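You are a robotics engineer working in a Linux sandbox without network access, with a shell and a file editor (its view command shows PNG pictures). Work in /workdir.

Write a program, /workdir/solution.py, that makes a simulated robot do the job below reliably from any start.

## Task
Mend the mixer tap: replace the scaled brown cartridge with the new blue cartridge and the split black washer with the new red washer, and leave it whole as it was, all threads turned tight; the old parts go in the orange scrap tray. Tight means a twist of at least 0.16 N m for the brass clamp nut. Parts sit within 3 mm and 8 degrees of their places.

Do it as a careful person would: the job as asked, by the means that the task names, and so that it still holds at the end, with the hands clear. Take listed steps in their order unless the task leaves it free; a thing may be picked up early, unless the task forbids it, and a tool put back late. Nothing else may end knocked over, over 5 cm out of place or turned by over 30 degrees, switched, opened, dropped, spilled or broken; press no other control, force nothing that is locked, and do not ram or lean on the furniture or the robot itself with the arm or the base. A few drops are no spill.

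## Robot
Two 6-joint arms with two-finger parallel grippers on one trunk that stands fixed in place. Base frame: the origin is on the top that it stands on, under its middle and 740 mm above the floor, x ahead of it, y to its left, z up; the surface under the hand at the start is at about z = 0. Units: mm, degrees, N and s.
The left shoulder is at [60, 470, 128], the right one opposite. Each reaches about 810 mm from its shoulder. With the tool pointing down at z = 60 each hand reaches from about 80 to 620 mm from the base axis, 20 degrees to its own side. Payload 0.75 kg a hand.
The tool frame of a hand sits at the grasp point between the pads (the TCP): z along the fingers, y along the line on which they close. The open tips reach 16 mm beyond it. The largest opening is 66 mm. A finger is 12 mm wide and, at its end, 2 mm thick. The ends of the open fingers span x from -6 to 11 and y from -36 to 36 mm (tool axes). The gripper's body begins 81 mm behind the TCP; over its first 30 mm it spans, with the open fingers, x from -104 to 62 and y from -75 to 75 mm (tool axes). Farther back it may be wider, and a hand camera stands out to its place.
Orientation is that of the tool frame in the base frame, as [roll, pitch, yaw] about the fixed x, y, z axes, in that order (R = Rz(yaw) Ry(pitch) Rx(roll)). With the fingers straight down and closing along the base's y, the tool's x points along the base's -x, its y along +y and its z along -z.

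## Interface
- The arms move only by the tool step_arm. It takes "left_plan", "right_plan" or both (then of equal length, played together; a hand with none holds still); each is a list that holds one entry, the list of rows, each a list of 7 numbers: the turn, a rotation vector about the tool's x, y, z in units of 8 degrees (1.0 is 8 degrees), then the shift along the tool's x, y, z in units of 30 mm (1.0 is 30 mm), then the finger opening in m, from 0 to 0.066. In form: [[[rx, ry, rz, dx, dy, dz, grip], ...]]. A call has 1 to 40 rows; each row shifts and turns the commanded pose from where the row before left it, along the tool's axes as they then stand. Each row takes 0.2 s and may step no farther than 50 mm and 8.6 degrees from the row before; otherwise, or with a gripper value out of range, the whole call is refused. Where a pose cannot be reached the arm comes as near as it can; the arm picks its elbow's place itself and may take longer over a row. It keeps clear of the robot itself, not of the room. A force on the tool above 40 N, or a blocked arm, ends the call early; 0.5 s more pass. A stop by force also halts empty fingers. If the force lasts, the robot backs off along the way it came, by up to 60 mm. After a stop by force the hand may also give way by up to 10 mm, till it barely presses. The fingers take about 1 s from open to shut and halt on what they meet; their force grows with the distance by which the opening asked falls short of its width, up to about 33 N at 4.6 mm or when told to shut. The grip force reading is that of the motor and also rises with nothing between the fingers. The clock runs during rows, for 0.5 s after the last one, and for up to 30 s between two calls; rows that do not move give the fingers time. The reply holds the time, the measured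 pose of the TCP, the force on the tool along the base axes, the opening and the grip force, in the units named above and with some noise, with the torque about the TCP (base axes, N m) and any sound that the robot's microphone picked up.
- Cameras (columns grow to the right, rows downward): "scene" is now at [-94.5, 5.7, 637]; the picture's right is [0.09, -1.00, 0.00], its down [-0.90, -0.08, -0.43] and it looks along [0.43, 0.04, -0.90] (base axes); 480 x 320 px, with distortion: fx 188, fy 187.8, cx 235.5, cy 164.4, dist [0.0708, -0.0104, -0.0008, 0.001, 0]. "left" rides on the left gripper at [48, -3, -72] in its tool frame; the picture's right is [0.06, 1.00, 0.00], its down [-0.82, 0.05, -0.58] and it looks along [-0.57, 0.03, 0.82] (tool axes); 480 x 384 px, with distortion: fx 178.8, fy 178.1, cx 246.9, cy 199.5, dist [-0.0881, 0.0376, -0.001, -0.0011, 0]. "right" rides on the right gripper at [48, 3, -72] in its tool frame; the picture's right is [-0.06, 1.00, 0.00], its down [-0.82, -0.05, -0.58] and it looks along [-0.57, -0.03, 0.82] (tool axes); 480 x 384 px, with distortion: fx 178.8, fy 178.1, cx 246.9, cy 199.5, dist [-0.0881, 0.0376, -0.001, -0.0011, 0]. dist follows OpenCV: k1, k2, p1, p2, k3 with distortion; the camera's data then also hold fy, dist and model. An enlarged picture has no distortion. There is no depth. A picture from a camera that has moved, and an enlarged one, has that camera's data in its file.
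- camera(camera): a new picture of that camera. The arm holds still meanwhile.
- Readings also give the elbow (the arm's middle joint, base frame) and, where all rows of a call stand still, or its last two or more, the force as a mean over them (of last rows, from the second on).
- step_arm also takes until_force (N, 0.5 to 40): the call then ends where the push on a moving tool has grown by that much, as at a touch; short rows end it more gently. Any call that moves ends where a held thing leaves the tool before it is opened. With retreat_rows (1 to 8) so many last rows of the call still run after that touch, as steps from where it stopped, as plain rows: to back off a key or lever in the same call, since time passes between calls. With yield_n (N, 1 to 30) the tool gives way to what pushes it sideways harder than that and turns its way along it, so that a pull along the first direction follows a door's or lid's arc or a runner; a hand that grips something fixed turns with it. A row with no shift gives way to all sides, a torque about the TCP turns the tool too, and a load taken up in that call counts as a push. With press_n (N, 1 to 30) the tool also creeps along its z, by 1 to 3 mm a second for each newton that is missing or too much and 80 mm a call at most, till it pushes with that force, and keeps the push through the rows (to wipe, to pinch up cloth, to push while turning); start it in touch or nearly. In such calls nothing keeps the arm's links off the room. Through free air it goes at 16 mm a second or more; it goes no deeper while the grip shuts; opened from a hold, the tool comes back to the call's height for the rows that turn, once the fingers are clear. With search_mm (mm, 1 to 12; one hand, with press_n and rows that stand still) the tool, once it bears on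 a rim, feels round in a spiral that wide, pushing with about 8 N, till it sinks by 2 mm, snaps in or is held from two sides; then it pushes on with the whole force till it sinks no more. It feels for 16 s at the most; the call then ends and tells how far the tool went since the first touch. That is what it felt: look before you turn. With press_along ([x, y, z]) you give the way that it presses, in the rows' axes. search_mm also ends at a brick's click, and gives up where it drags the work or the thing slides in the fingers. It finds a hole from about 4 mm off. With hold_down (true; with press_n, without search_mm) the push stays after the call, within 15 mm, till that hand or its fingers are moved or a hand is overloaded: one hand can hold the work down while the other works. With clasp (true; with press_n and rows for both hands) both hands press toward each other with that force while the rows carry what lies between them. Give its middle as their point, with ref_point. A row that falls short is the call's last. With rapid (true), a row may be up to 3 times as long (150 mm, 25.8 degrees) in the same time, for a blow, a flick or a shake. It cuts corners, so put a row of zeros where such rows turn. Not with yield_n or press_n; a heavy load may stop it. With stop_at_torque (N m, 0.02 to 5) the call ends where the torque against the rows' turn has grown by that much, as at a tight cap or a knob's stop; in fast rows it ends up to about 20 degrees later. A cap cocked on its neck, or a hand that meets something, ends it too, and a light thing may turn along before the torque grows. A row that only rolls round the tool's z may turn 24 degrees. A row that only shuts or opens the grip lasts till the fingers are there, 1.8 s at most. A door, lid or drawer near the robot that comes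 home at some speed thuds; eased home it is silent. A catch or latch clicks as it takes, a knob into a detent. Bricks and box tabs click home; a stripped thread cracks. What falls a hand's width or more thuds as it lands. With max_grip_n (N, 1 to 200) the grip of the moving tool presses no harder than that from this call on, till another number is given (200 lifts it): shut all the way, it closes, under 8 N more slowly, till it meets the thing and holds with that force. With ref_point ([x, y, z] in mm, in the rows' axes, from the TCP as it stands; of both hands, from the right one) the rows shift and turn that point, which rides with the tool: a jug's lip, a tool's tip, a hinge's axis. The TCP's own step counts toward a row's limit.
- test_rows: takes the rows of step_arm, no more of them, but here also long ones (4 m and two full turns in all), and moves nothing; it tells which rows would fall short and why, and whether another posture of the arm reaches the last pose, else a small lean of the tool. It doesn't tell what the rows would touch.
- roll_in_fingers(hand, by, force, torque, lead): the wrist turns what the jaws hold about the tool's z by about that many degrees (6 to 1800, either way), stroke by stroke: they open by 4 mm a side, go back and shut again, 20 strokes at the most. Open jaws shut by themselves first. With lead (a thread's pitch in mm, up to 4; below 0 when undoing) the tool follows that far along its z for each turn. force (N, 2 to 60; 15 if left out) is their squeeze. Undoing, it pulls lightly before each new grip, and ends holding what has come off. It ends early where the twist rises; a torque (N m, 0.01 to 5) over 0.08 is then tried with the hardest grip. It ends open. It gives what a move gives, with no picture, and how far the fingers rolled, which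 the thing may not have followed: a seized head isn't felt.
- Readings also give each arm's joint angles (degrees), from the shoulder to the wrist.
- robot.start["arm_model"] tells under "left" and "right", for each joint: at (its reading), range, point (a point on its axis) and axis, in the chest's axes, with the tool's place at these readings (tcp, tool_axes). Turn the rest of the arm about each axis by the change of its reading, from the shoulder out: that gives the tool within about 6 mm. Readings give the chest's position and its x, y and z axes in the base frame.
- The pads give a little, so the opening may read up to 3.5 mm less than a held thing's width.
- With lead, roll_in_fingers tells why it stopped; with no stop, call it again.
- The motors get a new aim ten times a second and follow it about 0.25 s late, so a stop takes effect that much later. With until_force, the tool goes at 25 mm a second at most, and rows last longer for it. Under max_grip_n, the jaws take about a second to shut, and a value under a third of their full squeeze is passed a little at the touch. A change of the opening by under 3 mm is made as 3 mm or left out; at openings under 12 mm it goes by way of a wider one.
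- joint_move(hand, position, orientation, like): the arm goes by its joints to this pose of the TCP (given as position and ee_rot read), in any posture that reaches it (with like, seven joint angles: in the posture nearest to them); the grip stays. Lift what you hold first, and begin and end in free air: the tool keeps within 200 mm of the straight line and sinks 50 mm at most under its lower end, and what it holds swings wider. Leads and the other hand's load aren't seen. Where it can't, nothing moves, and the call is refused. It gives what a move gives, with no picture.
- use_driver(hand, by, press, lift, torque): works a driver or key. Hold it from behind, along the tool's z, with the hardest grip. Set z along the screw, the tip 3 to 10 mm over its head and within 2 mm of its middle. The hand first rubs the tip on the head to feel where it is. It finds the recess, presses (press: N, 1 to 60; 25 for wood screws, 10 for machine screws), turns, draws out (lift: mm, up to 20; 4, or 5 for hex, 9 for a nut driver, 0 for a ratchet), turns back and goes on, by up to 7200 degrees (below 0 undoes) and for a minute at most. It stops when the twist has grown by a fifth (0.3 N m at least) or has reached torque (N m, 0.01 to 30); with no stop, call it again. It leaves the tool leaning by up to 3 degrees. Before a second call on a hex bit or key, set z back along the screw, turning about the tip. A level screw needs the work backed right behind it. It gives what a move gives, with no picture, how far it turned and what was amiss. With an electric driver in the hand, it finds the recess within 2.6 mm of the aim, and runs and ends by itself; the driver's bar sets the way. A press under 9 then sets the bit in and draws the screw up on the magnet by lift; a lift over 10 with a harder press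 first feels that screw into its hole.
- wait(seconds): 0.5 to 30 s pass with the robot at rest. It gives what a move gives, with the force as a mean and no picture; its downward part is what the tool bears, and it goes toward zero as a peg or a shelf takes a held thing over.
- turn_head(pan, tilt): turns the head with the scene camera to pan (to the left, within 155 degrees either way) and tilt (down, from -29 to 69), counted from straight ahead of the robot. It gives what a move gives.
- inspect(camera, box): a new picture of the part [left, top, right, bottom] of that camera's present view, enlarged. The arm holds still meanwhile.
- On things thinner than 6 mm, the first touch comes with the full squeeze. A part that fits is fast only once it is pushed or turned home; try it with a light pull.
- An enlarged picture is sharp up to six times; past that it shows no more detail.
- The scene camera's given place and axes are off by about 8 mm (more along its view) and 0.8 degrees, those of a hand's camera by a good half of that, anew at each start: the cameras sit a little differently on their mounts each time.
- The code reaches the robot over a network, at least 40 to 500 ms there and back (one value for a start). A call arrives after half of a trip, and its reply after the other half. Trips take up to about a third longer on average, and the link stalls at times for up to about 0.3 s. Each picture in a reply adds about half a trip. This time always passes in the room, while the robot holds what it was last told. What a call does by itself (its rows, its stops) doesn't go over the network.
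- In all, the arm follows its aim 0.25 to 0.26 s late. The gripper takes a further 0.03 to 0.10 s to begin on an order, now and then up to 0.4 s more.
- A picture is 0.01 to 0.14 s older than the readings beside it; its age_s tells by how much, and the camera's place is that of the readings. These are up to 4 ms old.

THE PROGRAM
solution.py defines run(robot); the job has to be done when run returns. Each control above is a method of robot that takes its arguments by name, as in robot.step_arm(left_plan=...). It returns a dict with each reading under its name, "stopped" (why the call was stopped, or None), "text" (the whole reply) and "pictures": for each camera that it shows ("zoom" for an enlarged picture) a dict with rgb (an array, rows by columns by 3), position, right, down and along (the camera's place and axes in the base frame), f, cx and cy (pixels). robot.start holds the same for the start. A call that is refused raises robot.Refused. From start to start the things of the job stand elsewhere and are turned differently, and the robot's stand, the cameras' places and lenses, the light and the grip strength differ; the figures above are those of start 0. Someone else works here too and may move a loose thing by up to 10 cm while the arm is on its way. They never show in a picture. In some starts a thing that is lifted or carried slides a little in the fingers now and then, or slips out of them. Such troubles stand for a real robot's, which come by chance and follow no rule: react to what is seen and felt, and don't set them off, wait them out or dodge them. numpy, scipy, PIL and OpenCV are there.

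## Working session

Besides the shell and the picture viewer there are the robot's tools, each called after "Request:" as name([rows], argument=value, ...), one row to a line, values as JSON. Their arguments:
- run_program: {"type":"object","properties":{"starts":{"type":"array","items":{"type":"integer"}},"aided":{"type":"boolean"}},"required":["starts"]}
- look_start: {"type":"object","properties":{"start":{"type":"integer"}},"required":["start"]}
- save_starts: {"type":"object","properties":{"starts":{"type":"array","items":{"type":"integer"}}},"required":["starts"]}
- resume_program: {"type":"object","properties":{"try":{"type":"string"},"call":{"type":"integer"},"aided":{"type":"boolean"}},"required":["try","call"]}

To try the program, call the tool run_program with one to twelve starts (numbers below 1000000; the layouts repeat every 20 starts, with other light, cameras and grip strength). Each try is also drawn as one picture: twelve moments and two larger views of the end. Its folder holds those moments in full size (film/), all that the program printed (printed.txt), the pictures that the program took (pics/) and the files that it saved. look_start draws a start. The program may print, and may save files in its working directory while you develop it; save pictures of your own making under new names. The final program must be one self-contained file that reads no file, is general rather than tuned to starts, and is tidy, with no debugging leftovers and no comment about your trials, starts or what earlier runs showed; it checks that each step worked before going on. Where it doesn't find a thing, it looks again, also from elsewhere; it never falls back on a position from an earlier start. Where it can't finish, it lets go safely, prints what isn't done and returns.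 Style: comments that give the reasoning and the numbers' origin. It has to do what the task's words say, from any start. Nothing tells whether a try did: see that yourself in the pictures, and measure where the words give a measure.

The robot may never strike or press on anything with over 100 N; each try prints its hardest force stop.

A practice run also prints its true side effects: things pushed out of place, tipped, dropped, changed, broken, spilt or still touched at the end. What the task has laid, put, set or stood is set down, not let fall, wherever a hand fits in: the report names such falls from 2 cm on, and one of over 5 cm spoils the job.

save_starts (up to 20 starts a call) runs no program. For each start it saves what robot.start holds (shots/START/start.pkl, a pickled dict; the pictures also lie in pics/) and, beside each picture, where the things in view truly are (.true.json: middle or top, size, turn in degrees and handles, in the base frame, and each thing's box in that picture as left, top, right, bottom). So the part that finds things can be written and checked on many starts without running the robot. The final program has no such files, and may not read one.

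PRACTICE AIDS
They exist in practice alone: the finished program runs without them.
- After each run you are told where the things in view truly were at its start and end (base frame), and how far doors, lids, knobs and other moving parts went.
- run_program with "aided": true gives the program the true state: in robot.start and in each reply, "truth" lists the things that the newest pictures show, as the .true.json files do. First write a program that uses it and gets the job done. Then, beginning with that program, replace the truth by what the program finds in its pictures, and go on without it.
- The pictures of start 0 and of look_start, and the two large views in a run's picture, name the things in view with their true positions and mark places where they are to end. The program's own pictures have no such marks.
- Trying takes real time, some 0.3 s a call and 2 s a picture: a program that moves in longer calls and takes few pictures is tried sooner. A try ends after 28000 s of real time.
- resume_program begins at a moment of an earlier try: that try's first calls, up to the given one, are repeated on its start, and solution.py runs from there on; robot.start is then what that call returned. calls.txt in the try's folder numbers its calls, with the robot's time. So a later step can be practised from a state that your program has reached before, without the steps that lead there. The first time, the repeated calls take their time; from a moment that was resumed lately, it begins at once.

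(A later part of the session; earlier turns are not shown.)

```bash
cd /workdir && cat dev.py && cat ed.py && cat tr.sh lg.sh
```

```text
# ======== dev hooks ========
import pickle,time,traceback,sys,functools
np.set_printoptions(precision=1,suppress=True,linewidth=250,floatmode='fixed')
LOG=open('log.txt','w');MOV=open('moves.txt','w');REC=[];ST=dict(t=0,depth=0,n=0,truth={},path=[])
def log(*a): print('%4d %5.0f'%(ST['n'],ST['t']),' '*ST['depth'],*a,file=LOG,flush=True)
def short(x):
    if isinstance(x,Part):return x.name
    if isinstance(x,Arm):return x.side[0]
    if isinstance(x,Pose):return 'P%s y%.0f t%.1f m%.2f'%(x.p,x.yaw,x.tilt,x.match)
    if isinstance(x,np.ndarray):return str(x) if x.ndim==1 else 'R%.0f'%heading(x@FINGERS_DOWN)
    if isinstance(x,(Shape,View)):return ''
    if isinstance(x,(tuple,list)):return '('+' '.join(short(y) for y in x)+')'
    if isinstance(x,float):return '%.2f'%x
    return str(x)[:40]
def trace(cls,name):
    f=getattr(cls,name)
    @functools.wraps(f)
    def g(self,*a,**k):
        log('>',name,*[short(x) for x in a]);ST['depth']+=1;ST['path'].append(name+':'+','.join(x.name for x in a if isinstance(x,Part)))
        try:r=f(self,*a,**k)
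        except Exception as e:log('!!',name,type(e).__name__,e);raise
        finally:ST['depth']-=1;ST['path'].pop()
        if r is not None:log('<',name,short(r))
        return r
    setattr(cls,name,g)
for c in(Bench,Job):
    for n,f in list(vars(c).items()):
        if callable(f) and not isinstance(f,staticmethod) and n not in('__init__','travel','sight','scene','measure','tiles','candidates','in_tray','looker','taker','table_grasp','hover','overlook','grasp','hand_for','way_to','at_tap','roll','stroke','grip_nut','grip','let_go','rest','rise','press','run','attempt','leads','plausible','find','on_table','free_of'):trace(c,n)
_fit=fit
def vd(view):return dict(rgb=view.rgb.astype(np.uint8),f=view.f,centre=view.centre,R=view.R,p=view.p,hand=view.hand)
def fit(view,shape,pose,*a,**k):
    r=_fit(view,shape,pose,*a,**k)
    REC.append(dict(v=vd(view),shape=shape.__dict__,guess=ST.get('guess',pose).__dict__.copy(),start=pose.__dict__.copy(),pose=r.__dict__.copy(),args=[x.__dict__ if isinstance(x,Pose) else x for x in a],kw={n:x.__dict__ if isinstance(x,Pose) else x for n,x in k.items()},path='/'.join(ST['path']),n=ST['n'],truth=ST['truth'],opt=ST.get('opt')))
    g=ST.pop('guess',pose);log('fit#%d'%(len(REC)-1),'s%.2f'%pose.match,short(r),'d',r.p-g.p,'rot',angles(r.R@g.R.T))
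    return r
_sight=Bench.sight
def sight(self,arm,shape,guess,*a,**k):ST['guess']=guess;ST['opt']=(a,k);return _sight(self,arm,shape,guess,*a,**k)
Bench.sight=sight
_look=Arm.look
def look(self,*a):
    p0=self.p;v=_look(self,*a);print(ST['n'],self.side[0],'look drift',self.p-p0,file=MOV,flush=True);ST['last']=v;return v
Arm.look=look
_search=search
def search(view,shape,gs,*a,**k):
    r=_search(view,shape,gs,*a,**k);pose=gs[0]
    if shape in(MARK,LEAFLET):
        REC.append(dict(v=vd(view),shape=shape.__dict__,guess=pose.__dict__.copy(),start=pose.__dict__.copy(),pose=r.__dict__.copy(),args=[x.__dict__ if isinstance(x,Pose) else x for x in a],kw={n:x.__dict__ if isinstance(x,Pose) else x for n,x in k.items()},path='/'.join(ST['path'])+'/search',n=ST['n'],truth=ST['truth']));log('search#%d'%(len(REC)-1),short(r))
    return r
_move=Arm.move
def move(self,p,yaw=None,pace=30.,push=None,**k):
    p0=self.p;_move(self,p,yaw,pace,push,**k)
    R=self.in_reach(np.array(p),upright(yaw) if np.ndim(yaw)==0 else yaw) if yaw is not None else self.R
    print(ST['n'],self.side[0],'to',np.array(p),'d',p-p0,'err',self.p-p,'rot',angles(self.R@R.T),'push',push,'F',self.force,'lag',np.array2string(self.aim-self.q,precision=2),file=MOV,flush=True)
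    if push is not None:log('push',push,'to',np.array(p),'err',self.p-p,'F',self.force,'op',self.opening)
Arm.move=move
_lu=Arm.line_up
def line_up(self,p,R):
    n=ST['n'];_lu(self,p,R);log('lined',ST['n']-n,self.p-p)
Arm.line_up=line_up
_fingers=Arm.fingers
def fingers(self,o,f=None):
    p0=self.p;_fingers(self,o,f);print(ST['n'],self.side[0],'fingers',o,'drift',self.p-p0,file=MOV,flush=True)
    if o==0:log('shut',self.side[0],self.opening,'at',self.p,'yaw %.0f'%self.yaw)
Arm.fingers=fingers
_roll=Job.roll
def roll(self,arm,by,**k):
    _roll(self,arm,by,**k)
    if arm.grip==0:log('roll',round(by),'twist',arm.twist,'p',arm.p,'F',arm.force,'q5 %.1f aim %.1f'%(arm.q[5],arm.aim[5]),'op',arm.opening)
Job.roll=roll
import random
INJ=dict(p=0.0,most=1,only=('new cartridge',),rng=None,done=0)
_send=Arm.send
def send(self,rows,**k):
    r=INJ['rng'];h=self.holding
    if h and not k and INJ['done']<INJ['most'] and sum(np.linalg.norm(x[3:6]) for x in rows)*30>15 and (not INJ['only'] or h.name in INJ['only']) and np.hypot(*(self.p-ST['job'].tap[self].p)[:2])>60 and r.random()<INJ['p']:
        INJ['done']+=1;n=r.randrange(len(rows));w=min(.066,(self.opening+6)/1000)
        self.holding=None;_send(self,rows[:n]+[x[:6]+[w] for x in (rows+self.still(3))[n:n+3]]);self.aim=self.q.copy();self.holding=h
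        log('!! INJECT',h.name,self.p,'/'.join(ST['path']));return _send(self,self.still(9))
    _send(self,rows,**k)
Arm.send=send
_init=Job.__init__
def init(self,r):ST['job']=self;_init(self,r)
Job.__init__=init
class Spy:
    def __init__(self,r):self._r=r;self.start=r.start;self.Refused=r.Refused
    def __getattr__(self,n):
        f=getattr(self._r,n)
        def g(**k):
            r=f(**k);ST['n']+=1;ST['t']=r.get('time_s',ST['t'])
            if r.get('stopped'):log('STOP',r['stopped'])
            for l in r['text'].split('\n'):
                if 'heard' in l:log('HEARD',l[:150])
            if r.get('truth') and r.get('pictures'):
                for t in r['truth']:
                    if 'centre' in t:
                        o=ST['truth'].get(t['name']);ST['truth']={**ST['truth'],t['name']:t}
                        if o is None or np.abs(np.subtract(o['centre'],t['centre'])).max()>0.5 or o['tilt']!=t['tilt']:log('    T',t['name'],t['centre'],'y',t['yaw'],'t',t['tilt'],t['foot_top_z'])
            return r
        return g
_run=run
def run(robot):
    t=time.time();INJ['rng']=random.Random(str(robot.start['left_position'])+str(robot.start['right_joint angles'])+str(int(robot.start['pictures']['scene']['rgb'].sum()))+INJ.get('seed',''))
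    try:_run(Spy(robot))
    except Exception:log('Traceback',traceback.format_exc()[-1200:]);print('EXC',traceback.format_exc().split('\n')[-2])
    finally:pickle.dump(REC,open('rec.pkl','wb'));log('END real %.0f'%(time.time()-t))
def sub(f,a,b,n=1):
    s=open(f).read();assert s.count(a)>=1,(f,a);open(f,'w').write(s.replace(a,b) if n==0 else s.replace(a,b,n))
#!/bin/bash
# tr.sh RUN : troubles per start
for d in runs/$1_start${2:-*}; do echo "== ${d##*start} $(tail -1 $d/log.txt | awk '{print $1,$2,$5}') $(head -c 60 $d/printed.txt)"; grep "!!\|STOP" $d/log.txt | grep -v "torque grew\|slipped out" | sed 's/; the commanded.*//; s/(the readings.*//; s/stopped in row.*hand)://; s/ Trouble//' | awk '{k=$1; if(k!=last || /STOP|INJ/ || prev ~ /STOP|INJ/) {$2="";print}; last=k; prev=$0}' | tr -s ' ' | sed 's/\[ /[/g' | cut -c1-${W:-110}; done
#!/bin/bash
# lg.sh RUN START FROM TO [moves]
awk -v a=$3 -v b=$4 '$1+0>=a && $1+0<=b' runs/$1_start$2/${5:-log}.txt | grep -v "> in_hand\|< in_hand\|< see_on\|< confirm\|look drift" | tr -s ' ' | sed 's/\[ /[/g; s/; the commanded.*//' | cut -c1-${W:-130}
```

```bash
cd /workdir && sed -n 255,322p s5_bench.py
```

```text
        if best and best.tilt > 45:           # other things can pass for it, but from one place only
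            self.overlook(arm, Pose(best(part.middle)), (best.towards_top + 90) % 180 - 90, 50)
            best = self.measure(arm, part.shape, best, 9, 3, yaw=3)
            if 30 < part.height and best.tilt < 135:
                view = arm.look(block(best(UP * 22), 0.75 * part.height, 0, 2 * part.radius))
                best = self.measure(arm, part.shape, right_way_round(view, part, best), 5, 3, yaw=3)
            return best if best.match > least - 0.1 else None
        if best is None:
            return None
        best = best.plumb(part.height / 2)
        return self.front_of_cartridge(squared_up(self.view, best)) if part is self.cartridge else best

    def front_of_cartridge(self, pose):
        """The square stem leaves four ways for the rib to point; each view shows two at best."""
        first, unseen = pose.yaw % 90 - 45, {0, 1, 2, 3}
        nearer, farther = sorted(self.arms, key=lambda arm: arm.overreach(pose.p))
        for arm in [nearer] + [farther] * int(farther.overreach(pose.p) < 60):
            for twist in (0, 180, 90, -90):
                self.overlook(arm, pose, wrap(first + twist), 45)
                seen = self.measure(arm, self.cartridge.shape, pose, APART, (3, 3, 2))
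                if seen.match < self.cartridge.enough:
                    return None
                faces = variants(squared_up(self.view, seen.plumb(41)), range(0, 360, 90))
                mark = search(self.view, MARK, faces, 1.0)
                if mark.match > 0.55:
                    return Pose(pose.p, mark.R)
                sight = at_height(self.view.p - seen.p, 0)
                unseen -= {k for k in range(4) if faces[k].R[:, 0] @ sight > 0.6 * np.linalg.norm(sight)}
        # The arms may not get round to the rib's side at all.
        return Pose(pose.p, faces[unseen.pop()].R) if len(unseen) == 1 else None

    def looker(self, arm, pose):
        """This arm, unless it cannot get over the place and the other is nearer."""
        return arm if arm.overreach(pose.p) < 60 else min(self.arms, key=lambda one: one.overreach(pose.p))

    def leads(self, arm, part):
        """Places where a part may be: where it last was, round about there, then all over the table."""
        last = part.pose
        if last and np.hypot(*(last.p - self.tap[arm].p)[:2]) > 30:
            yield last
        part.sure = False
        for yaw in (0, 180) if last else ():
            looker = self.looker(arm, last)
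            self.overlook(looker, last, yaw, 50)
            found = self.candidates(looker.look(block(last.p, 130, 0, 40)), part)
            yield from [pose for pose in found if pose.match > 0][:2]
        self.rest(self.busy or arm)
        found = [pose for view in self.tiles(0) for pose in self.candidates(view, part)]
        found.sort(key=lambda pose: -pose.match)
        apart = [pose for k, pose in enumerate(found)             # the tiles overlap
                 if all(np.linalg.norm(pose.p - other.p) > 25 for other in found[:k])]
        yield from apart[:5]
        if part is not self.tray and self.tray.pose:              # no cue is sure against the orange
            yield from (Pose(self.tray.pose([x, y, 0])) for x in (-32, 32) for y in (-22, 22))

    def locate(self, arm, part):
        """Finds a part where it was last seen or, if it has moved, wherever it is now.

        It gives the arm that has seen it: each arm reads places a few mm differently.
        """
        for guess in self.leads(arm, part):
            looker = self.looker(arm, guess)
            if not looker.holding and looker.grip < WIDE:
                looker.fingers(WIDE)
            pose = self.confirm(looker, part, guess)
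            if pose:
                part.pose, part.sure = pose, pose.tilt < 45
                return looker
```

```bash
cd /workdir && cat s6_job.py
```

```text
# ---------------------------------------------------------------------------------------------
# The job
# ---------------------------------------------------------------------------------------------

class Job(Bench):
    """Takes the tap apart, scraps the old parts and builds it up again."""

    def at_tap(self, arm, z):
        return self.tap[arm].raised(z)

    def hover(self, arm, top):
        """Brings the open hand over the tap, with the fingertips 8 mm above the height top."""
        arm.fingers(WIDE)
        self.travel(arm, self.at_tap(arm, max(top + TIP + 8, 150)).p, upright(self.tap[arm].yaw + 180), 1.5)

    def see_on_tap(self, arm, shape, foot, top, **options):
        """Measures a shape on the tap's axis whose origin is at the height foot."""
        self.hover(arm, top)
        return self.measure(arm, shape, self.at_tap(arm, foot), 4, **{"shift": 2, **options})

    # -- taking parts off --

    def see_seated(self, arm, part):
        """The pose of a part that has not been touched yet."""
        if part in (self.old_washer, self.old_cartridge):         # their stem shows best
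            stem = self.see_on_tap(arm, cartridge_shape("any", 58), FOOT, STEM_TOP, shift=(2, 2, 1), yaw=2)
            pose = stem.plumb(70).raised(part.seat - FOOT)
        else:
            pose = self.see_on_tap(arm, part.shape, part.seat, max(STEM_TOP, part.seat + part.height),
                                   yaw=2 if part.twists else 0.01, heights=(-3, 0, 3)).plumb(part.height)
        if pose.match < part.enough:
            raise Trouble("the %s is not seen on the tap" % part.name)
        if part is self.nut:                  # it shows the tap's axis better than the handle's dots
            self.tap[arm] = Pose(pose.p - UP * part.seat, self.tap[arm].R)
        return pose

    def seek_on_tap(self, arm, part):
        """The pose of a part that may be anywhere from its seat to the top of the stem, or None."""
        shape = {self.old_cartridge: cartridge_shape("any", 50),
                 self.cartridge: cartridge_shape("blue", 33)}.get(part, part.shape)
        seat = self.at_tap(arm, part.seat)
        arm.fingers(WIDE)
        self.overlook(arm, seat, wrap(seat.yaw + 180), 50)            # from aside, which shows a tilt
        view = arm.look(block(seat.p, 40, part.seat, 185))
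        found = []
        for tilt in (0, 10, 20, 30):
            guesses = [pose.swung(spin(way) @ [tilt, 0, 0], at_height(seat.p, max(pose.p[2], NECK_TOP)))
                       for pose in variants(seat, heights=range(0, 43, 3))
                       for way in range(0, 360, 30 if tilt else 360)]
            rough = search(view, shape, guesses, 5 + tilt / 6)
            found.append(fit(view, shape, rough, 2, 5 if tilt else 1, 8))
        pose = max(found, key=lambda pose: pose.match - pose.tilt / 150)
        if pose.match > 0.75 * part.enough:
            self.hover(arm, max(STEM_TOP, pose(part.cloud)[:, 2].max() + 4))
            pose = self.measure(arm, shape, pose, 4, 2, 1.5, 5)
        return pose if pose.match > max(part.enough, 0.55) else None

    def take_off(self, arm, part):
        """Takes a part off the tap if it is there, and tells whether it was."""
        near = part.pose is None or np.hypot(*(part.pose.p - self.tap[arm].p)[:2]) < 120
        if not (part.on_tap or (near and not part.sure)):             # it may have fallen onto the tap
            return False
        pose = self.see_seated(arm, part) if part.sure else self.seek_on_tap(arm, part)
        part.on_tap = pose is not None
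        if pose is None:
            part.pose = part.pose or self.at_tap(arm, 0)
            return False
        part.pose, part.seated = None, part.seated or pose
        if part is self.nut:
            self.unscrew(arm, Pose(pose.p, pose.R))
        else:
            # A washer overhangs the cartridge, so it can be gripped over its whole height; a
            # cartridge only above the tap's neck.
            tips = 0 if part.height < 10 else part.tips
            if part.height > 50:
                tips = max(tips, NECK_TOP + 4 - pose.p[2])
            hand = self.grasp(arm, part, pose, tips, range(-8, 9, 4), ["tap"])
            if hand is None:
                raise Trouble("the hand cannot get at the %s on the tap" % part.name)
            arm.fingers(self.ajar(part))
            self.travel(arm, *hand, 0.8)
            self.grip(arm, part, pose)
            self.in_hand(arm, part.sure)
        self.pull(arm, (NECK_TOP if part.height > 50 else STEM_TOP) + 8)
        return True

    def pull(self, arm, z):
        """Pulls the held part straight up till its foot is at z; push fits take up to 25 N."""
        p, R = arm.p + UP * max(z + 2 - (arm.pose @ arm.holding.held).p[2], 5), arm.R
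        for force in (0, 10, 18, 25, 30, 30):
            arm.move(p, R, pace=5, push=-force)
            if arm.p[2] > p[2] - 5:
                arm.holding.on_tap = False
                return
            if arm.stopped:                   # it is cocked, which a new grip puts right
                break
        raise Trouble("the %s does not come off" % arm.holding.name)

    # -- the nut --

    def roll(self, arm, by, **options):
        """Turns the hand about its own axis; such a row may turn up to 24 degrees."""
        count = int(abs(by) / 22) + 1
        arm.aim[5] += by * arm.way
        rows = [[0.0, 0.0, by / count / 8, 0.0, 0.0, 0.0, arm.grip / 1000]] * count
        arm.send(rows + arm.still(1), **options)

    def grip_nut(self, arm, nut, roll, pad):
        """Turns the open hand till its last joint reads roll, and shuts it with the nut at x = pad."""
        self.roll(arm, (roll - arm.q[5]) * arm.way)
        R = arm.in_reach(nut([0, 0, self.nut.tips + TIP]), upright(arm.yaw))
        arm.settle(nut([0, 0, self.nut.tips]) - R @ [pad, 0, TIP], R, 1.0)
        self.grip(arm, self.nut, nut)

    def stroke(self, arm, nut, by, **options):
        """Three quarters of a turn. The jaws centre the hand at both ends, which gives the nut's axis."""
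        self.grip_nut(arm, nut, -by / 2 * arm.way, 0.2)
        first = arm.pose
        if by > 0:
            arm.move(arm.p, arm.R, push=3)
        self.roll(arm, by, **options)
        if not arm.stopped:
            felt = first([(arm.p - first.p) @ first.R[:, 0], 0, TIP])
            nut.p[:2] += np.clip(felt - nut.p, -2, 2)[:2]

    def unscrew(self, arm, nut):
        """Ends holding the nut, once a light pull lifts it.

        The thread has 3.3 turns of 1.5 mm. A loose nut rests on it 4.5 mm above its seat, and may
        jam there if it is turned on.
        """
        loose = self.nut.seated.p[2] + 4.5
        strokes = 0 if nut.p[2] > loose - 1.5 else round((loose + 1.1 - nut.p[2]) / 1.125)
        front = nut([0, 0, self.nut.tips + TIP]), upright(self.tap[arm].yaw + 180)
        arm.fingers(self.ajar(self.nut))
        self.travel(arm, *front, 0.8)
        for _ in range(6):
            for _ in range(strokes):
                self.stroke(arm, nut, -270)
                self.let_go(arm)
            nut.p[2] = max(nut.p[2], loose)
            arm.settle(nut([0, 0, self.nut.tips + TIP]), front[1], 2)
            self.grip_nut(arm, nut, arm.q[5], PAD_X)
            self.in_hand(arm, nut.tilt < 2)   # the grip straightens a nut that has fallen back askew
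            low = arm.p
            arm.move(low + UP * 10, pace=4, push=-4)
            if arm.p[2] > low[2] + 5:
                return
            self.let_go(arm)
            strokes = 1
        raise Trouble("the nut does not come loose")

    def screw_down(self, arm, nut):
        """Turns the nut till the twist reads well over the 0.16 N m asked, since friction adds to it."""
        for _ in range(10):
            self.stroke(arm, nut, 270, stop_at_torque=0.2)
            snug = arm.stopped or arm.twist > 0.15
            self.let_go(arm)
            if not snug:
                continue
            # Jaws that slide far round a tight nut run off it: the rest goes in small steps, well centred.
            self.grip_nut(arm, nut, 0, PAD_X)
            twists = []
            while len(twists) < 14 and not (twists[-2:] and min(twists[-2:]) > 0.42):
                self.roll(arm, 3)
                twists.append(arm.twist)
            self.let_go(arm)
            if min(twists[-3:]) > 0.27 or min(twists[-2:]) > 0.42:
                return
        raise Trouble("the nut does not get tight")

    # -- putting parts on --

    def slide_on(self, part, seat, entry, steps):
        """Lines the held part up above entry, lowers it by steps and looks whether it went on straight.

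        entry and the steps (height, push) count from the seat. It gives the hand's pose for the seat.
        """
        arm, keyed = self.main, bool(part.twists)
        arm.snapped = False
        self.in_hand(arm)
        p, R = self.hand_for(arm, seat, keyed, ["tap"])
        if np.linalg.norm(p + UP * entry - arm.p) > 10:
            self.travel(arm, p + UP * (entry + 11), R)
            self.in_hand(arm)
        for nudge in ((0, 0), (0, 0), (0, 0), (1.2, 0), (-1.2, 0), (0, 1.2), (0, -1.2)):
            p, R = self.hand_for(arm, Pose(seat([*nudge, 0]), seat.R), keyed, ["tap"])
            arm.line_up(p + UP * (entry + 2), R)
            for height, push in steps:
                for _ in range(2):            # friction alone may hold the hand up by 4 mm
                    arm.move(p + UP * height, R, pace=4, push=push)
                    if arm.p[2] < p[2] + height + 2.5:
                        break
                else:
                    break
            pose = self.in_hand(arm)
            if pose.tilt < 5 and pose.p[2] < seat.p[2] + steps[-1][0] + 3:
                part.on_tap = True
                return at_height(p, arm.p[2] + seat.p[2] - pose.p[2]), R
            arm.move(p + UP * (entry + 11), R, pace=5)
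            self.in_hand(arm)
        raise Trouble("the %s does not go on" % part.name)

    def press(self, p, R, pushes):
        """Pushes harder and harder, till a snap is heard."""
        for push in pushes:
            if not self.main.snapped:
                self.main.move(p, R, pace=4, push=push)

    def press_on_top(self, top, opening, pushes):
        """Presses with the bare fingertips on a part that has slid in the grip instead of going home."""
        arm, R = self.main, upright(top.yaw + 180)
        p = top.p - R @ [PAD_X, 0, TIP]
        self.travel(arm, p + UP * 10, R, 0.8)
        arm.fingers(opening)
        self.press(p, R, pushes)
        arm.move(p + UP * 10, R, pace=5)

    def rise(self):
        self.let_go(self.main)
        self.main.move(at_height(self.main.p, self.at_tap(self.main, 180).p[2]), pace=15)

    def is_home(self, part, within):
        """Whether a part is seen as low as it sat in the whole tap."""
        pose = self.see_on_tap(self.main, part.shape, part.seat, max(STEM_TOP, part.seat + part.height),
                               yaw=3 if part.twists else 0.01, heights=(-3, 0, 3))
        return pose.match > part.enough and abs(pose.p[2] - part.seated.p[2]) < within

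    def snap_on(self, part, seat, entry, steps, pushes, opening):
        """Fits the shroud or the handle; opening is where the fingertips find its top face."""
        arm = self.main
        p, R = self.slide_on(part, seat, entry, steps)
        self.press(p, R, pushes)
        self.rise()
        if not arm.snapped:
            self.press_on_top(seat.raised(part.height), opening, (10, 20, 28, 34))
        if not self.is_home(part, 2.5 if arm.snapped else 0.8):
            raise Trouble("the %s does not snap home" % part.name)

    # -- the steps --

    def park(self, part):
        """Leaves a part on the table, wherever it is now."""
        if self.take_off(self.main, part):
            self.stand_by(self.main, [self.main])
        elif not part.sure:
            self.locate(self.main, part)

    def scrap(self, part):
        """Sets an old part down in the tray, by way of the table if no arm reaches both tap and tray."""
        def reaches(arm):
            return (arm.overreach(self.at_tap(arm, 150).p) < 0
                    and arm.overreach(self.tray.pose.p + UP * 60) < -30)

        if self.tray.pose is None:
            self.locate(self.arms[1], self.tray)
        arm = next(filter(reaches, (self.main, self.helper)), self.main)
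        if self.take_off(arm, part) and not reaches(arm):
            self.stand_by(arm, self.arms)
        if not arm.holding:
            if not part.sure:
                self.locate(arm, part)
            arm = min(self.arms, key=lambda arm: arm.overreach(self.tray.pose.p))
            # One that has fallen into the tray is set down properly as well, if a hand fits in.
            if self.in_tray(part.pose(part.middle)) and not self.table_grasp(arm, part, part.pose):
                return
            self.fetch(arm, part)
        self.locate(arm, self.tray)
        # The tray's floor is 4 mm up, and each old part gets one half of it.
        taken = (self.old_washer.pose or self.tap[arm]).p
        halves = [self.tray.pose([x, 0, 4]) for x in (-30, 30)]
        self.put(arm, Pose(max(halves, key=lambda p: np.linalg.norm(p - taken))))
        self.locate(arm, self.tray)
        if not self.in_tray(part.pose.p, -15):
            raise Trouble("the %s is not in the tray" % part.name)

    def fit_cartridge(self, part):
        """Its foot enters the neck 32 mm above its seat, with its rib towards the spout."""
        arm = self.main
        self.park(part)
        neck = self.see_on_tap(arm, NECK, 0, NECK_TOP).plumb(97)
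        if neck.match < 0.4:
            raise Trouble("the tap's neck is not seen")
        seat = Pose(at_height(neck.p, self.tap[arm].p[2] + part.seat), self.tap[arm].R)
        self.fetch(arm, part)
        p, R = self.slide_on(part, seat, 34, ((30, 2), (25, 5), (19, 6)))
        self.let_go(arm)
        # The fingers take it again 38 mm above its foot, or they would meet the neck.
        p = at_height(p, seat.p[2] + 38 + TIP)
        arm.settle(p + UP * 19, R, 1)
        pose = self.measure(arm, cartridge_shape("blue", 16), seat.raised(19), 3, 2,
                            yaw=4, heights=(-3, 0, 3))
        to_go = pose.p[2] - seat.p[2]
        arm.settle(p + UP * to_go, R, 1)
        self.grip(arm, part, seat.raised(to_go))
        # The rib has some 5 degrees of play in its slot, which the handle would show.
        p, R = at_height(p, arm.p[2] - to_go), spin(np.clip(wrap(seat.yaw - pose.yaw), -5, 5)) @ R
        arm.move(p + UP * 9, R, pace=4, push=6)
        self.press(p, R, (6, 12, 18))
        self.rise()
        for first in (True, False):
            pose = self.see_on_tap(arm, cartridge_shape("blue", 33), FOOT, STEM_TOP,
                                   yaw=3, heights=(0, 3, 6))
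            part.seated = pose.plumb(66)
            high = part.seated.p[2] - seat.p[2]
            if part.seated.match < 0.4 or not (first and 1.2 < high < 8):
                break
            self.press_on_top(part.seated.raised(part.height - high), 0, (6, 12, 18))
        if part.seated.match < 0.4 or abs(high) > 2.5:
            raise Trouble("the new cartridge is not home")

    def fit_washer(self, part):
        """It passes the stem's top 32 mm, and the cartridge's collar 16 mm, above its seat."""
        arm, seat = self.main, self.cartridge.seated.raised(50)
        self.park(part)
        self.fetch(arm, part)
        self.slide_on(part, seat, 32, ((19, 0),))
        arm.fingers(0, FIRM)                  # round the stem it can't fold any more
        p, R = self.slide_on(part, seat, 16, ((13, 1), (8, 1)))
        self.press(p + UP, R, (2, 5))
        self.rise()
        pose = self.see_on_tap(arm, part.shape, part.seat, STEM_TOP, tilt=4)
        if pose.match < 0.4 or pose.tilt > 6 or abs(pose.p[2] - seat.p[2]) > 3:
            raise Trouble("the new washer is not home")

    def fit_nut(self, part):
        """It passes the stem's top 60 mm above its seat, and meets the thread 5 mm above it."""
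        arm = self.main
        self.park(part)
        self.fetch(arm, part)
        p, R = self.slide_on(part, part.seated, 60, ((44, 0), (33, 0), (24, 0), (15, 0), (9, 1), (5, 3)))
        self.press(p + UP * 5, R, (5,))
        self.let_go(arm)
        self.screw_down(arm, part.seated.raised(3))
        arm.move(self.at_tap(arm, 180).p, pace=15)
        if not self.is_home(part, 2):
            raise Trouble("the nut is not home")

    def fit_shroud(self, part):
        """It passes the stem's top 62 mm above its seat, and snaps on over the last 4 mm."""
        self.park(part)
        self.fetch(self.main, part)
        steps = ((46, 0), (37, 1), (25, 1), (13, 1), (4, 2))
        self.snap_on(part, part.seated, 62, steps, (6, 12, 18, 24), 34)

    def fit_handle(self, part):
        """Its socket meets the stem 13 mm above its seat, and has to be square with it."""
        self.park(part)
        stem = self.see_on_tap(self.main, cartridge_shape("blue", 58), FOOT, STEM_TOP, shift=(2, 2, 1), yaw=3)
        stem = stem.plumb(82)
        if stem.match < 0.4:
            raise Trouble("the stem is not seen")
        self.fetch(self.main, part)
        self.snap_on(part, stem.raised(part.seat - FOOT), 13, ((10, 2), (5, 3)), (4, 10, 16, 22), 12)

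    # -- when a step fails --

    def free_hands(self):
        """Sets down whatever is held, and lifts the hands clear."""
        for arm in self.arms:
            if arm.holding and arm.holding.on_tap:
                self.let_go(arm)
            if arm.holding:
                self.stand_by(arm, [arm])
            elif arm is self.busy:
                arm.fingers(max(arm.grip, 50))
                arm.move(at_height(arm.p, max(arm.p[2], CRUISE)), pace=15)

    def attempt(self, step, part):
        """Each new attempt begins by finding out where the part has got to."""
        for left in range(4, -1, -1):
            try:
                if left < 4 or any(arm.holding for arm in self.arms):
                    self.free_hands()
                return step(part) if part else step()
            except (Trouble, self.robot.Refused):
                if not left:
                    raise
                if part:
                    part.sure = False

    def run(self):
        steps = [("find the tap", self.survey, None)]
        for verb, step, part in (
                ("take off", self.park, self.handle), ("take off", self.park, self.shroud),
                ("take off", self.park, self.nut), ("scrap", self.scrap, self.old_washer),
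                ("scrap", self.scrap, self.old_cartridge), ("fit", self.fit_cartridge, self.cartridge),
                ("fit", self.fit_washer, self.washer), ("fit", self.fit_nut, self.nut),
                ("fit", self.fit_shroud, self.shroud), ("fit", self.fit_handle, self.handle)):
            steps.append(("%s the %s" % (verb, part.name), step, part))
        undone = [name for name, _, _ in steps]
        for name, step, part in steps:
            try:
                self.attempt(step, part)
                undone.remove(name)
            except Exception as trouble:      # whatever it was, the hands still have to let go safely
                print("Could not %s, because %s." % (name, trouble))
                if step != self.scrap or part.on_tap:     # a stray old part need not leave the tap in pieces
                    break
        if undone:
            print("Not done: %s." % ", ".join(undone))
        else:
            print("The tap is mended, and the old parts are in the tray.")
        for step in [self.free_hands] + [lambda arm=arm: self.rest(arm) for arm in self.arms]:
            try:
                step()
            except Exception as trouble:
                print("The hands may not be clear, because %s." % trouble)


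def run(robot):
    Job(robot).run()
```

```bash
cd /workdir && cat s3_parts.py s4_room.py
```

```text
# ---------------------------------------------------------------------------------------------
# The things of the job
# ---------------------------------------------------------------------------------------------

# Heights in the whole tap, above the table: the cartridge's foot, the top of the threaded neck that
# holds it, and the top of its stem.
FOOT, NECK_TOP, STEM_TOP = 66.0, 98.0, 148.0


def finger_shape():
    """The open fingertips as the hand camera sees them, in the tool frame."""
    lines = []
    for side in (-1, 1):
        y = side * WIDE / 2
        lines += [((7.3, y, TIP), (-0.5, y, TIP), (0, -side, 0), "dark"),
                  ((-2.2, y + side * 0.2, 14), (-14.6, y + side * 3.6, -20), (-1, -side, 0), "dark"),
                  ((8.7, y + side * 2.9, 14), (12.7, y + side * 11.5, -6), (1, 0, 0), "dark")]
    return Shape(lines=lines, spacing=0.7)


def washer_shape(tint, opening=WIDE):
    """A ring that the fingers squash grows a quarter as much the other way."""
    squash = max(0.0, 1 - (opening + 0.4) / 32)
    walls = [(oval(radius, (1 + squash / 4, 1 - squash)), 0.7, 7.1, tint, None) for radius in (16, -10.1)]
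    return Shape(walls, solids=[(10.1 * (1 + squash / 4), 16 * (1 - squash), 0.7, 7.1)])


def cartridge_shape(body, bare=0.0):
    """A cartridge with a body of this tint that is covered up to the height bare."""
    walls = [(oblong(3.8, 3.8, 8), 66.4, 81.6, "brass", "brass"),
             (oval(9.45), 50.3 if bare < 50 else 65.4, 65.4, "any", None)]
    if bare < 50:
        walls.append((oval(14.75), bare, 50, body, None))
    return Shape(walls, solids=[(0, 14.75, 0, 50), (0, 9.45, 50, 65.6), (0, 4.1, 65, 82)])


def cap_shape(radius, bore, height, tint, crease):
    """The nut or the shroud: open below, with a hole for the cartridge's neck above."""
    return Shape([(oval(radius), 0, height - 0.55, tint, crease), (oval(bore), 0, 0.1, "any", None),
                  (oval(10.2), height, height, "any", "any")], solids=[(0, radius, 0, height - 0.55)])


FINGERS = finger_shape()
# The chrome handle has no sure edges but those of its two dots; blue is to the left of its front.
DOT_X, DOT_Y, DOT_Z = 7.4, 4.0, 156.0         # their height is that on the whole tap
HANDLE = Shape([(oval(2.42, middle=(DOT_X, DOT_Y)), 21, 21, "blue", "blue"),
                (oval(2.42, middle=(DOT_X, -DOT_Y)), 21, 21, "red", "red")])
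STEM = Shape([(oblong(3.8, 3.8, 8), 81.6, 81.6, "brass", "brass")])
# The pale arrow over the cartridge's rib and the root of that rib, which stand out from the blue.
MARK = Shape(lines=[((15, 2.6 * y, 44.5), (15, 0, 32.5), (0, -y, 0), "blue") for y in (-1, 1)]
             + [((15, -y, z), (15, y, z), (0, 0, -1), "blue") for y, z in ((2.4, 44.8), (2.8, 31))],
             solids=[(0, 15, 0, 50)], spacing=0.7)
# The base plate and the threaded neck of the tap, in the tap's frame.
PLATE = Shape([(oblong(55, 75, 30), 6, 6, "any", None)], solids=[(0, 26, 0, DOT_Z)])
NECK = Shape([(oval(18.1), 97.5, 97.5, "brass", None)])
TRAY = Shape([(oblong(75, 55, 40), 24, 24, "orange", None)])
# The leaflet stands as a tent; its frame lies at the middle of its front foot.
LEAFLET = Shape(lines=[((0, -210, 0), (0, 210, 0), (1, 0, 0), "light")]
                + [((0, 210 * y, 0), (-55, 210 * y, 150), (0, y, 0), "light") for y in (-1, 1)], spacing=5)


class Part:
    """A loose thing: its size, the height of its foot in the tap and how it is gripped.

    tips is how far above its foot the fingertips take it, and twists by how much the camera's side
    of the hand may be turned from its front (None if it is round). cue is what gives it away from
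    afar: a tint, how much of it, at what height, and the least and largest area in mm2. It counts
    as seen where the share `enough` of its outline is found.
    """

    def __init__(self, name, shape, radius, height, seat, tips, cue, squeeze=FIRM, twists=None,
                 enough=0.4, lever=0):
        self.name, self.shape, self.radius, self.height, self.seat = name, shape, radius, height, seat
        self.tips, self.cue, self.squeeze, self.twists, self.enough = tips, cue, squeeze, twists, enough
        # The pads give by up to 3.5 mm, and rubber by a quarter of its width.
        self.least_width = 2 * radius - 6 if squeeze == FIRM else 1.2 * radius
        self.middle = UP * min(height / 2, 40)
        self.cloud = pillar(radius, height)   # points on its surface, which the hand keeps clear of
        if lever:
            self.cloud = np.r_[self.cloud, slab(radius, lever, 12, height)]
        self.pose = None                      # where it is on the table or in the tray
        self.held = None                      # its pose in the tool frame
        self.seated = None                    # its pose in the whole tap
        self.on_tap = False
        self.sure = True                      # False when it may have moved or fallen over

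    def postures(self, view, guess):
        """How it may rest near the guess after a fall: upright, on its head or on its side."""
        p, lying = at_height(guess(self.middle), 0), []
        # Reflections and the tray's rim mislead the coarse search, so each direction is fitted as well.
        for way in [guess.towards_top] if 45 < guess.tilt < 135 else range(0, 360, 30):
            sides = [spin(way + yaw) @ turn([0, 90, 0]) for yaw in (-10, 0, 10)]
            poses = [Pose(p + UP * self.radius - R @ self.middle, R) for R in sides]
            rough = search(view, self.shape, poses, 42)
            lying.append(fit(view, self.shape, rough, (5, 5, 2), 0.4, 8, reaches=(4, 2.5, 1.2, 0.6)))
        standing = [Pose(p, spin(guess.yaw))]
        if 30 < self.height < 50:             # only the nut and the shroud have a top to stand on
            standing.append(Pose(p + UP * self.height, turn([180, 0, 0])))
        standing = [search(view, self.shape, [pose], 36) for pose in standing]
        return standing + [max(lying, key=lambda pose: pose.match)]


def pillar(radius, height):
    """Points on the side of a cylinder, about 10 mm apart."""
    ring = oval(radius)[::6]
    return np.concatenate([ring + UP * z for z in np.linspace(0, height, int(height / 10) + 2)])


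def slab(start, end, half, height):
    """Points on the top of a box, and half way up its sides."""
    x, y = (np.linspace(a, b, int((b - a) / 10) + 2) for a, b in ((start, end), (-half, half)))
    return np.array([[a, b, z] for a in x for b in y for z in (height / 2, height)])


def dot_pairs(view, z):
    """Pixels of each blue dot that has a red one 8 mm beside it, if they lie on the level z."""
    area = (2.4 * view.scale(view.on_level(view.size / 2, z)[0])) ** 2
    blue, red = ([middle for middle, size, _ in view.blobs(tint, level, 0.4 * area) if size < 9 * area]
                 for tint, level in (("blue", 0.08), ("red", 0.12)))
    return [np.array([a, b]) for a in blue for b in red
            if 6 < np.linalg.norm(np.diff(view.on_level([a, b], z), axis=0)) < 10.5]


def squared_up(view, pose):
    """A cartridge's pose, turned by up to 45 degrees to agree with the square top of its stem."""
    stem = search(view, STEM, variants(pose, range(-42, 45, 6)), 2.0)
    return Pose(pose.p, fit(view, STEM, stem, 1, 0.01, 5, pose, reaches=(0.8, 0.5, 0.5)).R, pose.match)


def hole_shows(view, part, pose, reach):
    """Whether the small hole in the top of the nut or the shroud is seen where this pose has it."""
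    hole = Shape([(oval(10.2), part.height, part.height, "any", "any")])
    return search(view, hole, [pose], reach).match > 0.7


def right_way_round(view, part, pose):
    """A lying part looks much the same either way round: a cartridge's stem decides, or a cap's hole."""
    def brass(way):
        return view.sample(view.layer("brass"), view.project(way(np.outer([70, 74, 78], UP)))).mean()

    ways = [pose, pose.swung(UP * 180, pose(UP * min(part.height / 2, 25)))]
    if part.height > 50:
        return max(ways, key=brass)
    facing, averted = sorted(ways, key=lambda way: way.R[:, 2] @ (way.p - view.p))
    return facing if hole_shows(view, part, facing, 7) else averted


def under_dots(blue, red, depth):
    """The pose of a handle, or of the tap, whose origin is that far under these dots."""
    R = spin(np.degrees(np.arctan2(red[0] - blue[0], blue[1] - red[1])))
    return Pose((blue + red) / 2 - R @ [DOT_X, 0, depth], R)


# ---------------------------------------------------------------------------------------------
# Room for the hand
# ---------------------------------------------------------------------------------------------

class Room:
    """What stands on the table, as points on its surfaces."""

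    def __init__(self, things):
        self.things = things
        self.shunned = []                     # (arm, p, R) of grasps that have failed
        # The scene camera's post is a round foot, a block, and a pole that leans back from there.
        pole = pillar(18, 330) @ [[1, 0, 0], [0, 1, 0], [-0.42, 0, 1]] + UP * 100
        self.fixed = {"post": np.concatenate([pillar(49, 52), pillar(46, 72), pillar(32, 102), pole])}

    def add_tap(self, pose):
        """Its base plate, spout, body and stem."""
        self.fixed["tap"] = pose(np.concatenate([slab(-55, 55, 75, 3), slab(25, 107, 13, 64),
                                                 pillar(26, 131), pillar(6, STEM_TOP)]))

    def add_leaflet(self, pose):
        """A tent that is 430 mm wide, 192 mm deep and 265 mm high."""
        self.fixed["leaflet"] = pose([[x, y, 265 - 2.75 * abs(x + 96)] for x in np.arange(0, -193, -6)
                                      for y in np.arange(-215, 216, 14)])

    def points(self, without=()):
        return np.concatenate([cloud for name, cloud in self.fixed.items() if name not in without]
                              + [thing.pose(thing.cloud) for thing in self.things
                                 if thing.pose is not None and thing not in without])

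    @staticmethod
    def gap(points, p, R, opening):
        """Distance from the points and the table to the hand.

        The hand is a row of boxes (x from, x to, half of y, z from, z to): four slices of the
        fingers, their rail, the camera, the block that faces it, and the wrist.
        """
        boxes = np.array([(-1.8 - 0.36 * b, 8.2 + 0.2 * b, opening / 2 + 2 + 0.43 * b, TIP - b, TIP - a)
                          for a, b in ((0, 10), (10, 25), (25, 45), (45, 70))]
                         + [(-30, 28, opening / 2 + 30, -80, -54), (-34, 34, 78, -112, -77),
                            (30, 63, 12, -95, -67), (-106, -30, 26, -140, -84), (-45, 45, 45, -240, -100)])
        low, high = boxes[:, [0, 2, 3]] * [1, -1, 1], boxes[:, [1, 2, 4]]
        local = ((points[np.hypot(*(points - p)[:, :2].T) < 260] - p) @ R)[:, None]
        gaps = np.linalg.norm(np.maximum(np.maximum(low - local, local - high), 0), axis=2)
        return gaps.min(initial=p[2] + np.minimum(low * R[2], high * R[2])[4:].sum(1).min())

    def best(self, arm, options, opening, without=()):
        """Of the hand poses (p, R, cost), the one in reach with most room for its cost, or None."""
        points, best, top = self.points(without), None, -np.inf
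        for p, R, cost in sorted(options, key=lambda option: option[2]):
            if 25 - cost <= top:              # more than 25 mm of room is no better
                break
            if any(one is arm and np.linalg.norm(p - old_p) < 20 and np.abs(angles(R @ old_R.T)).max() < 25
                   for one, old_p, old_R in self.shunned):
                continue
            gap = self.gap(points, p, R, opening)
            if gap > 2 and min(gap, 25) - cost > top and arm.reaches(p, R):
                best, top = (p, R), min(gap, 25) - cost
        return best

    def spots(self, part, arms, tap, keep_free=()):
        """Free places on the table for a part, which all these arms reach, the best first.

        Each mm of room, up to 65, is worth 15 mm more of way from the tap.
        """
        points, near, front = self.points([part]), tap.p, tap.R
        if "leaflet" in self.fixed:           # its place is known least well
            points = np.r_[points, self.fixed["leaflet"] + front[:, 0] * 50]
        points = np.concatenate([points] + [place(pillar(25, 10)) for place in keep_free])
        places = np.array([[x, y, 0.0] for x in range(60, 470, 10) for y in range(-380, 381, 10)])
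        for arm in arms:
            span = np.hypot(*(places - arm.shoulder)[:, :2].T)
            places = places[(span > 230) & (span < 570)]
        rim = (part.cloud[part.cloud[:, 2] == part.height] @ front.T)[:, :2]
        gaps = cKDTree(points[:, :2]).query(places[:, None, :2] + rim, distance_upper_bound=70)[0].min(1)
        # The hand's body reaches 62 mm towards the post, so places near that count as narrow.
        gaps = np.minimum(np.minimum(gaps, 65), np.hypot(places[:, 0], places[:, 1]) - 100)
        found = []
        for k in np.argsort(np.linalg.norm(places - near, axis=1) / 15 - gaps):
            if gaps[k] > 22 and all(np.linalg.norm(places[k] - spot.p) > 45 for spot in found):
                found.append(Pose(places[k], front))
        return found[:8]
```

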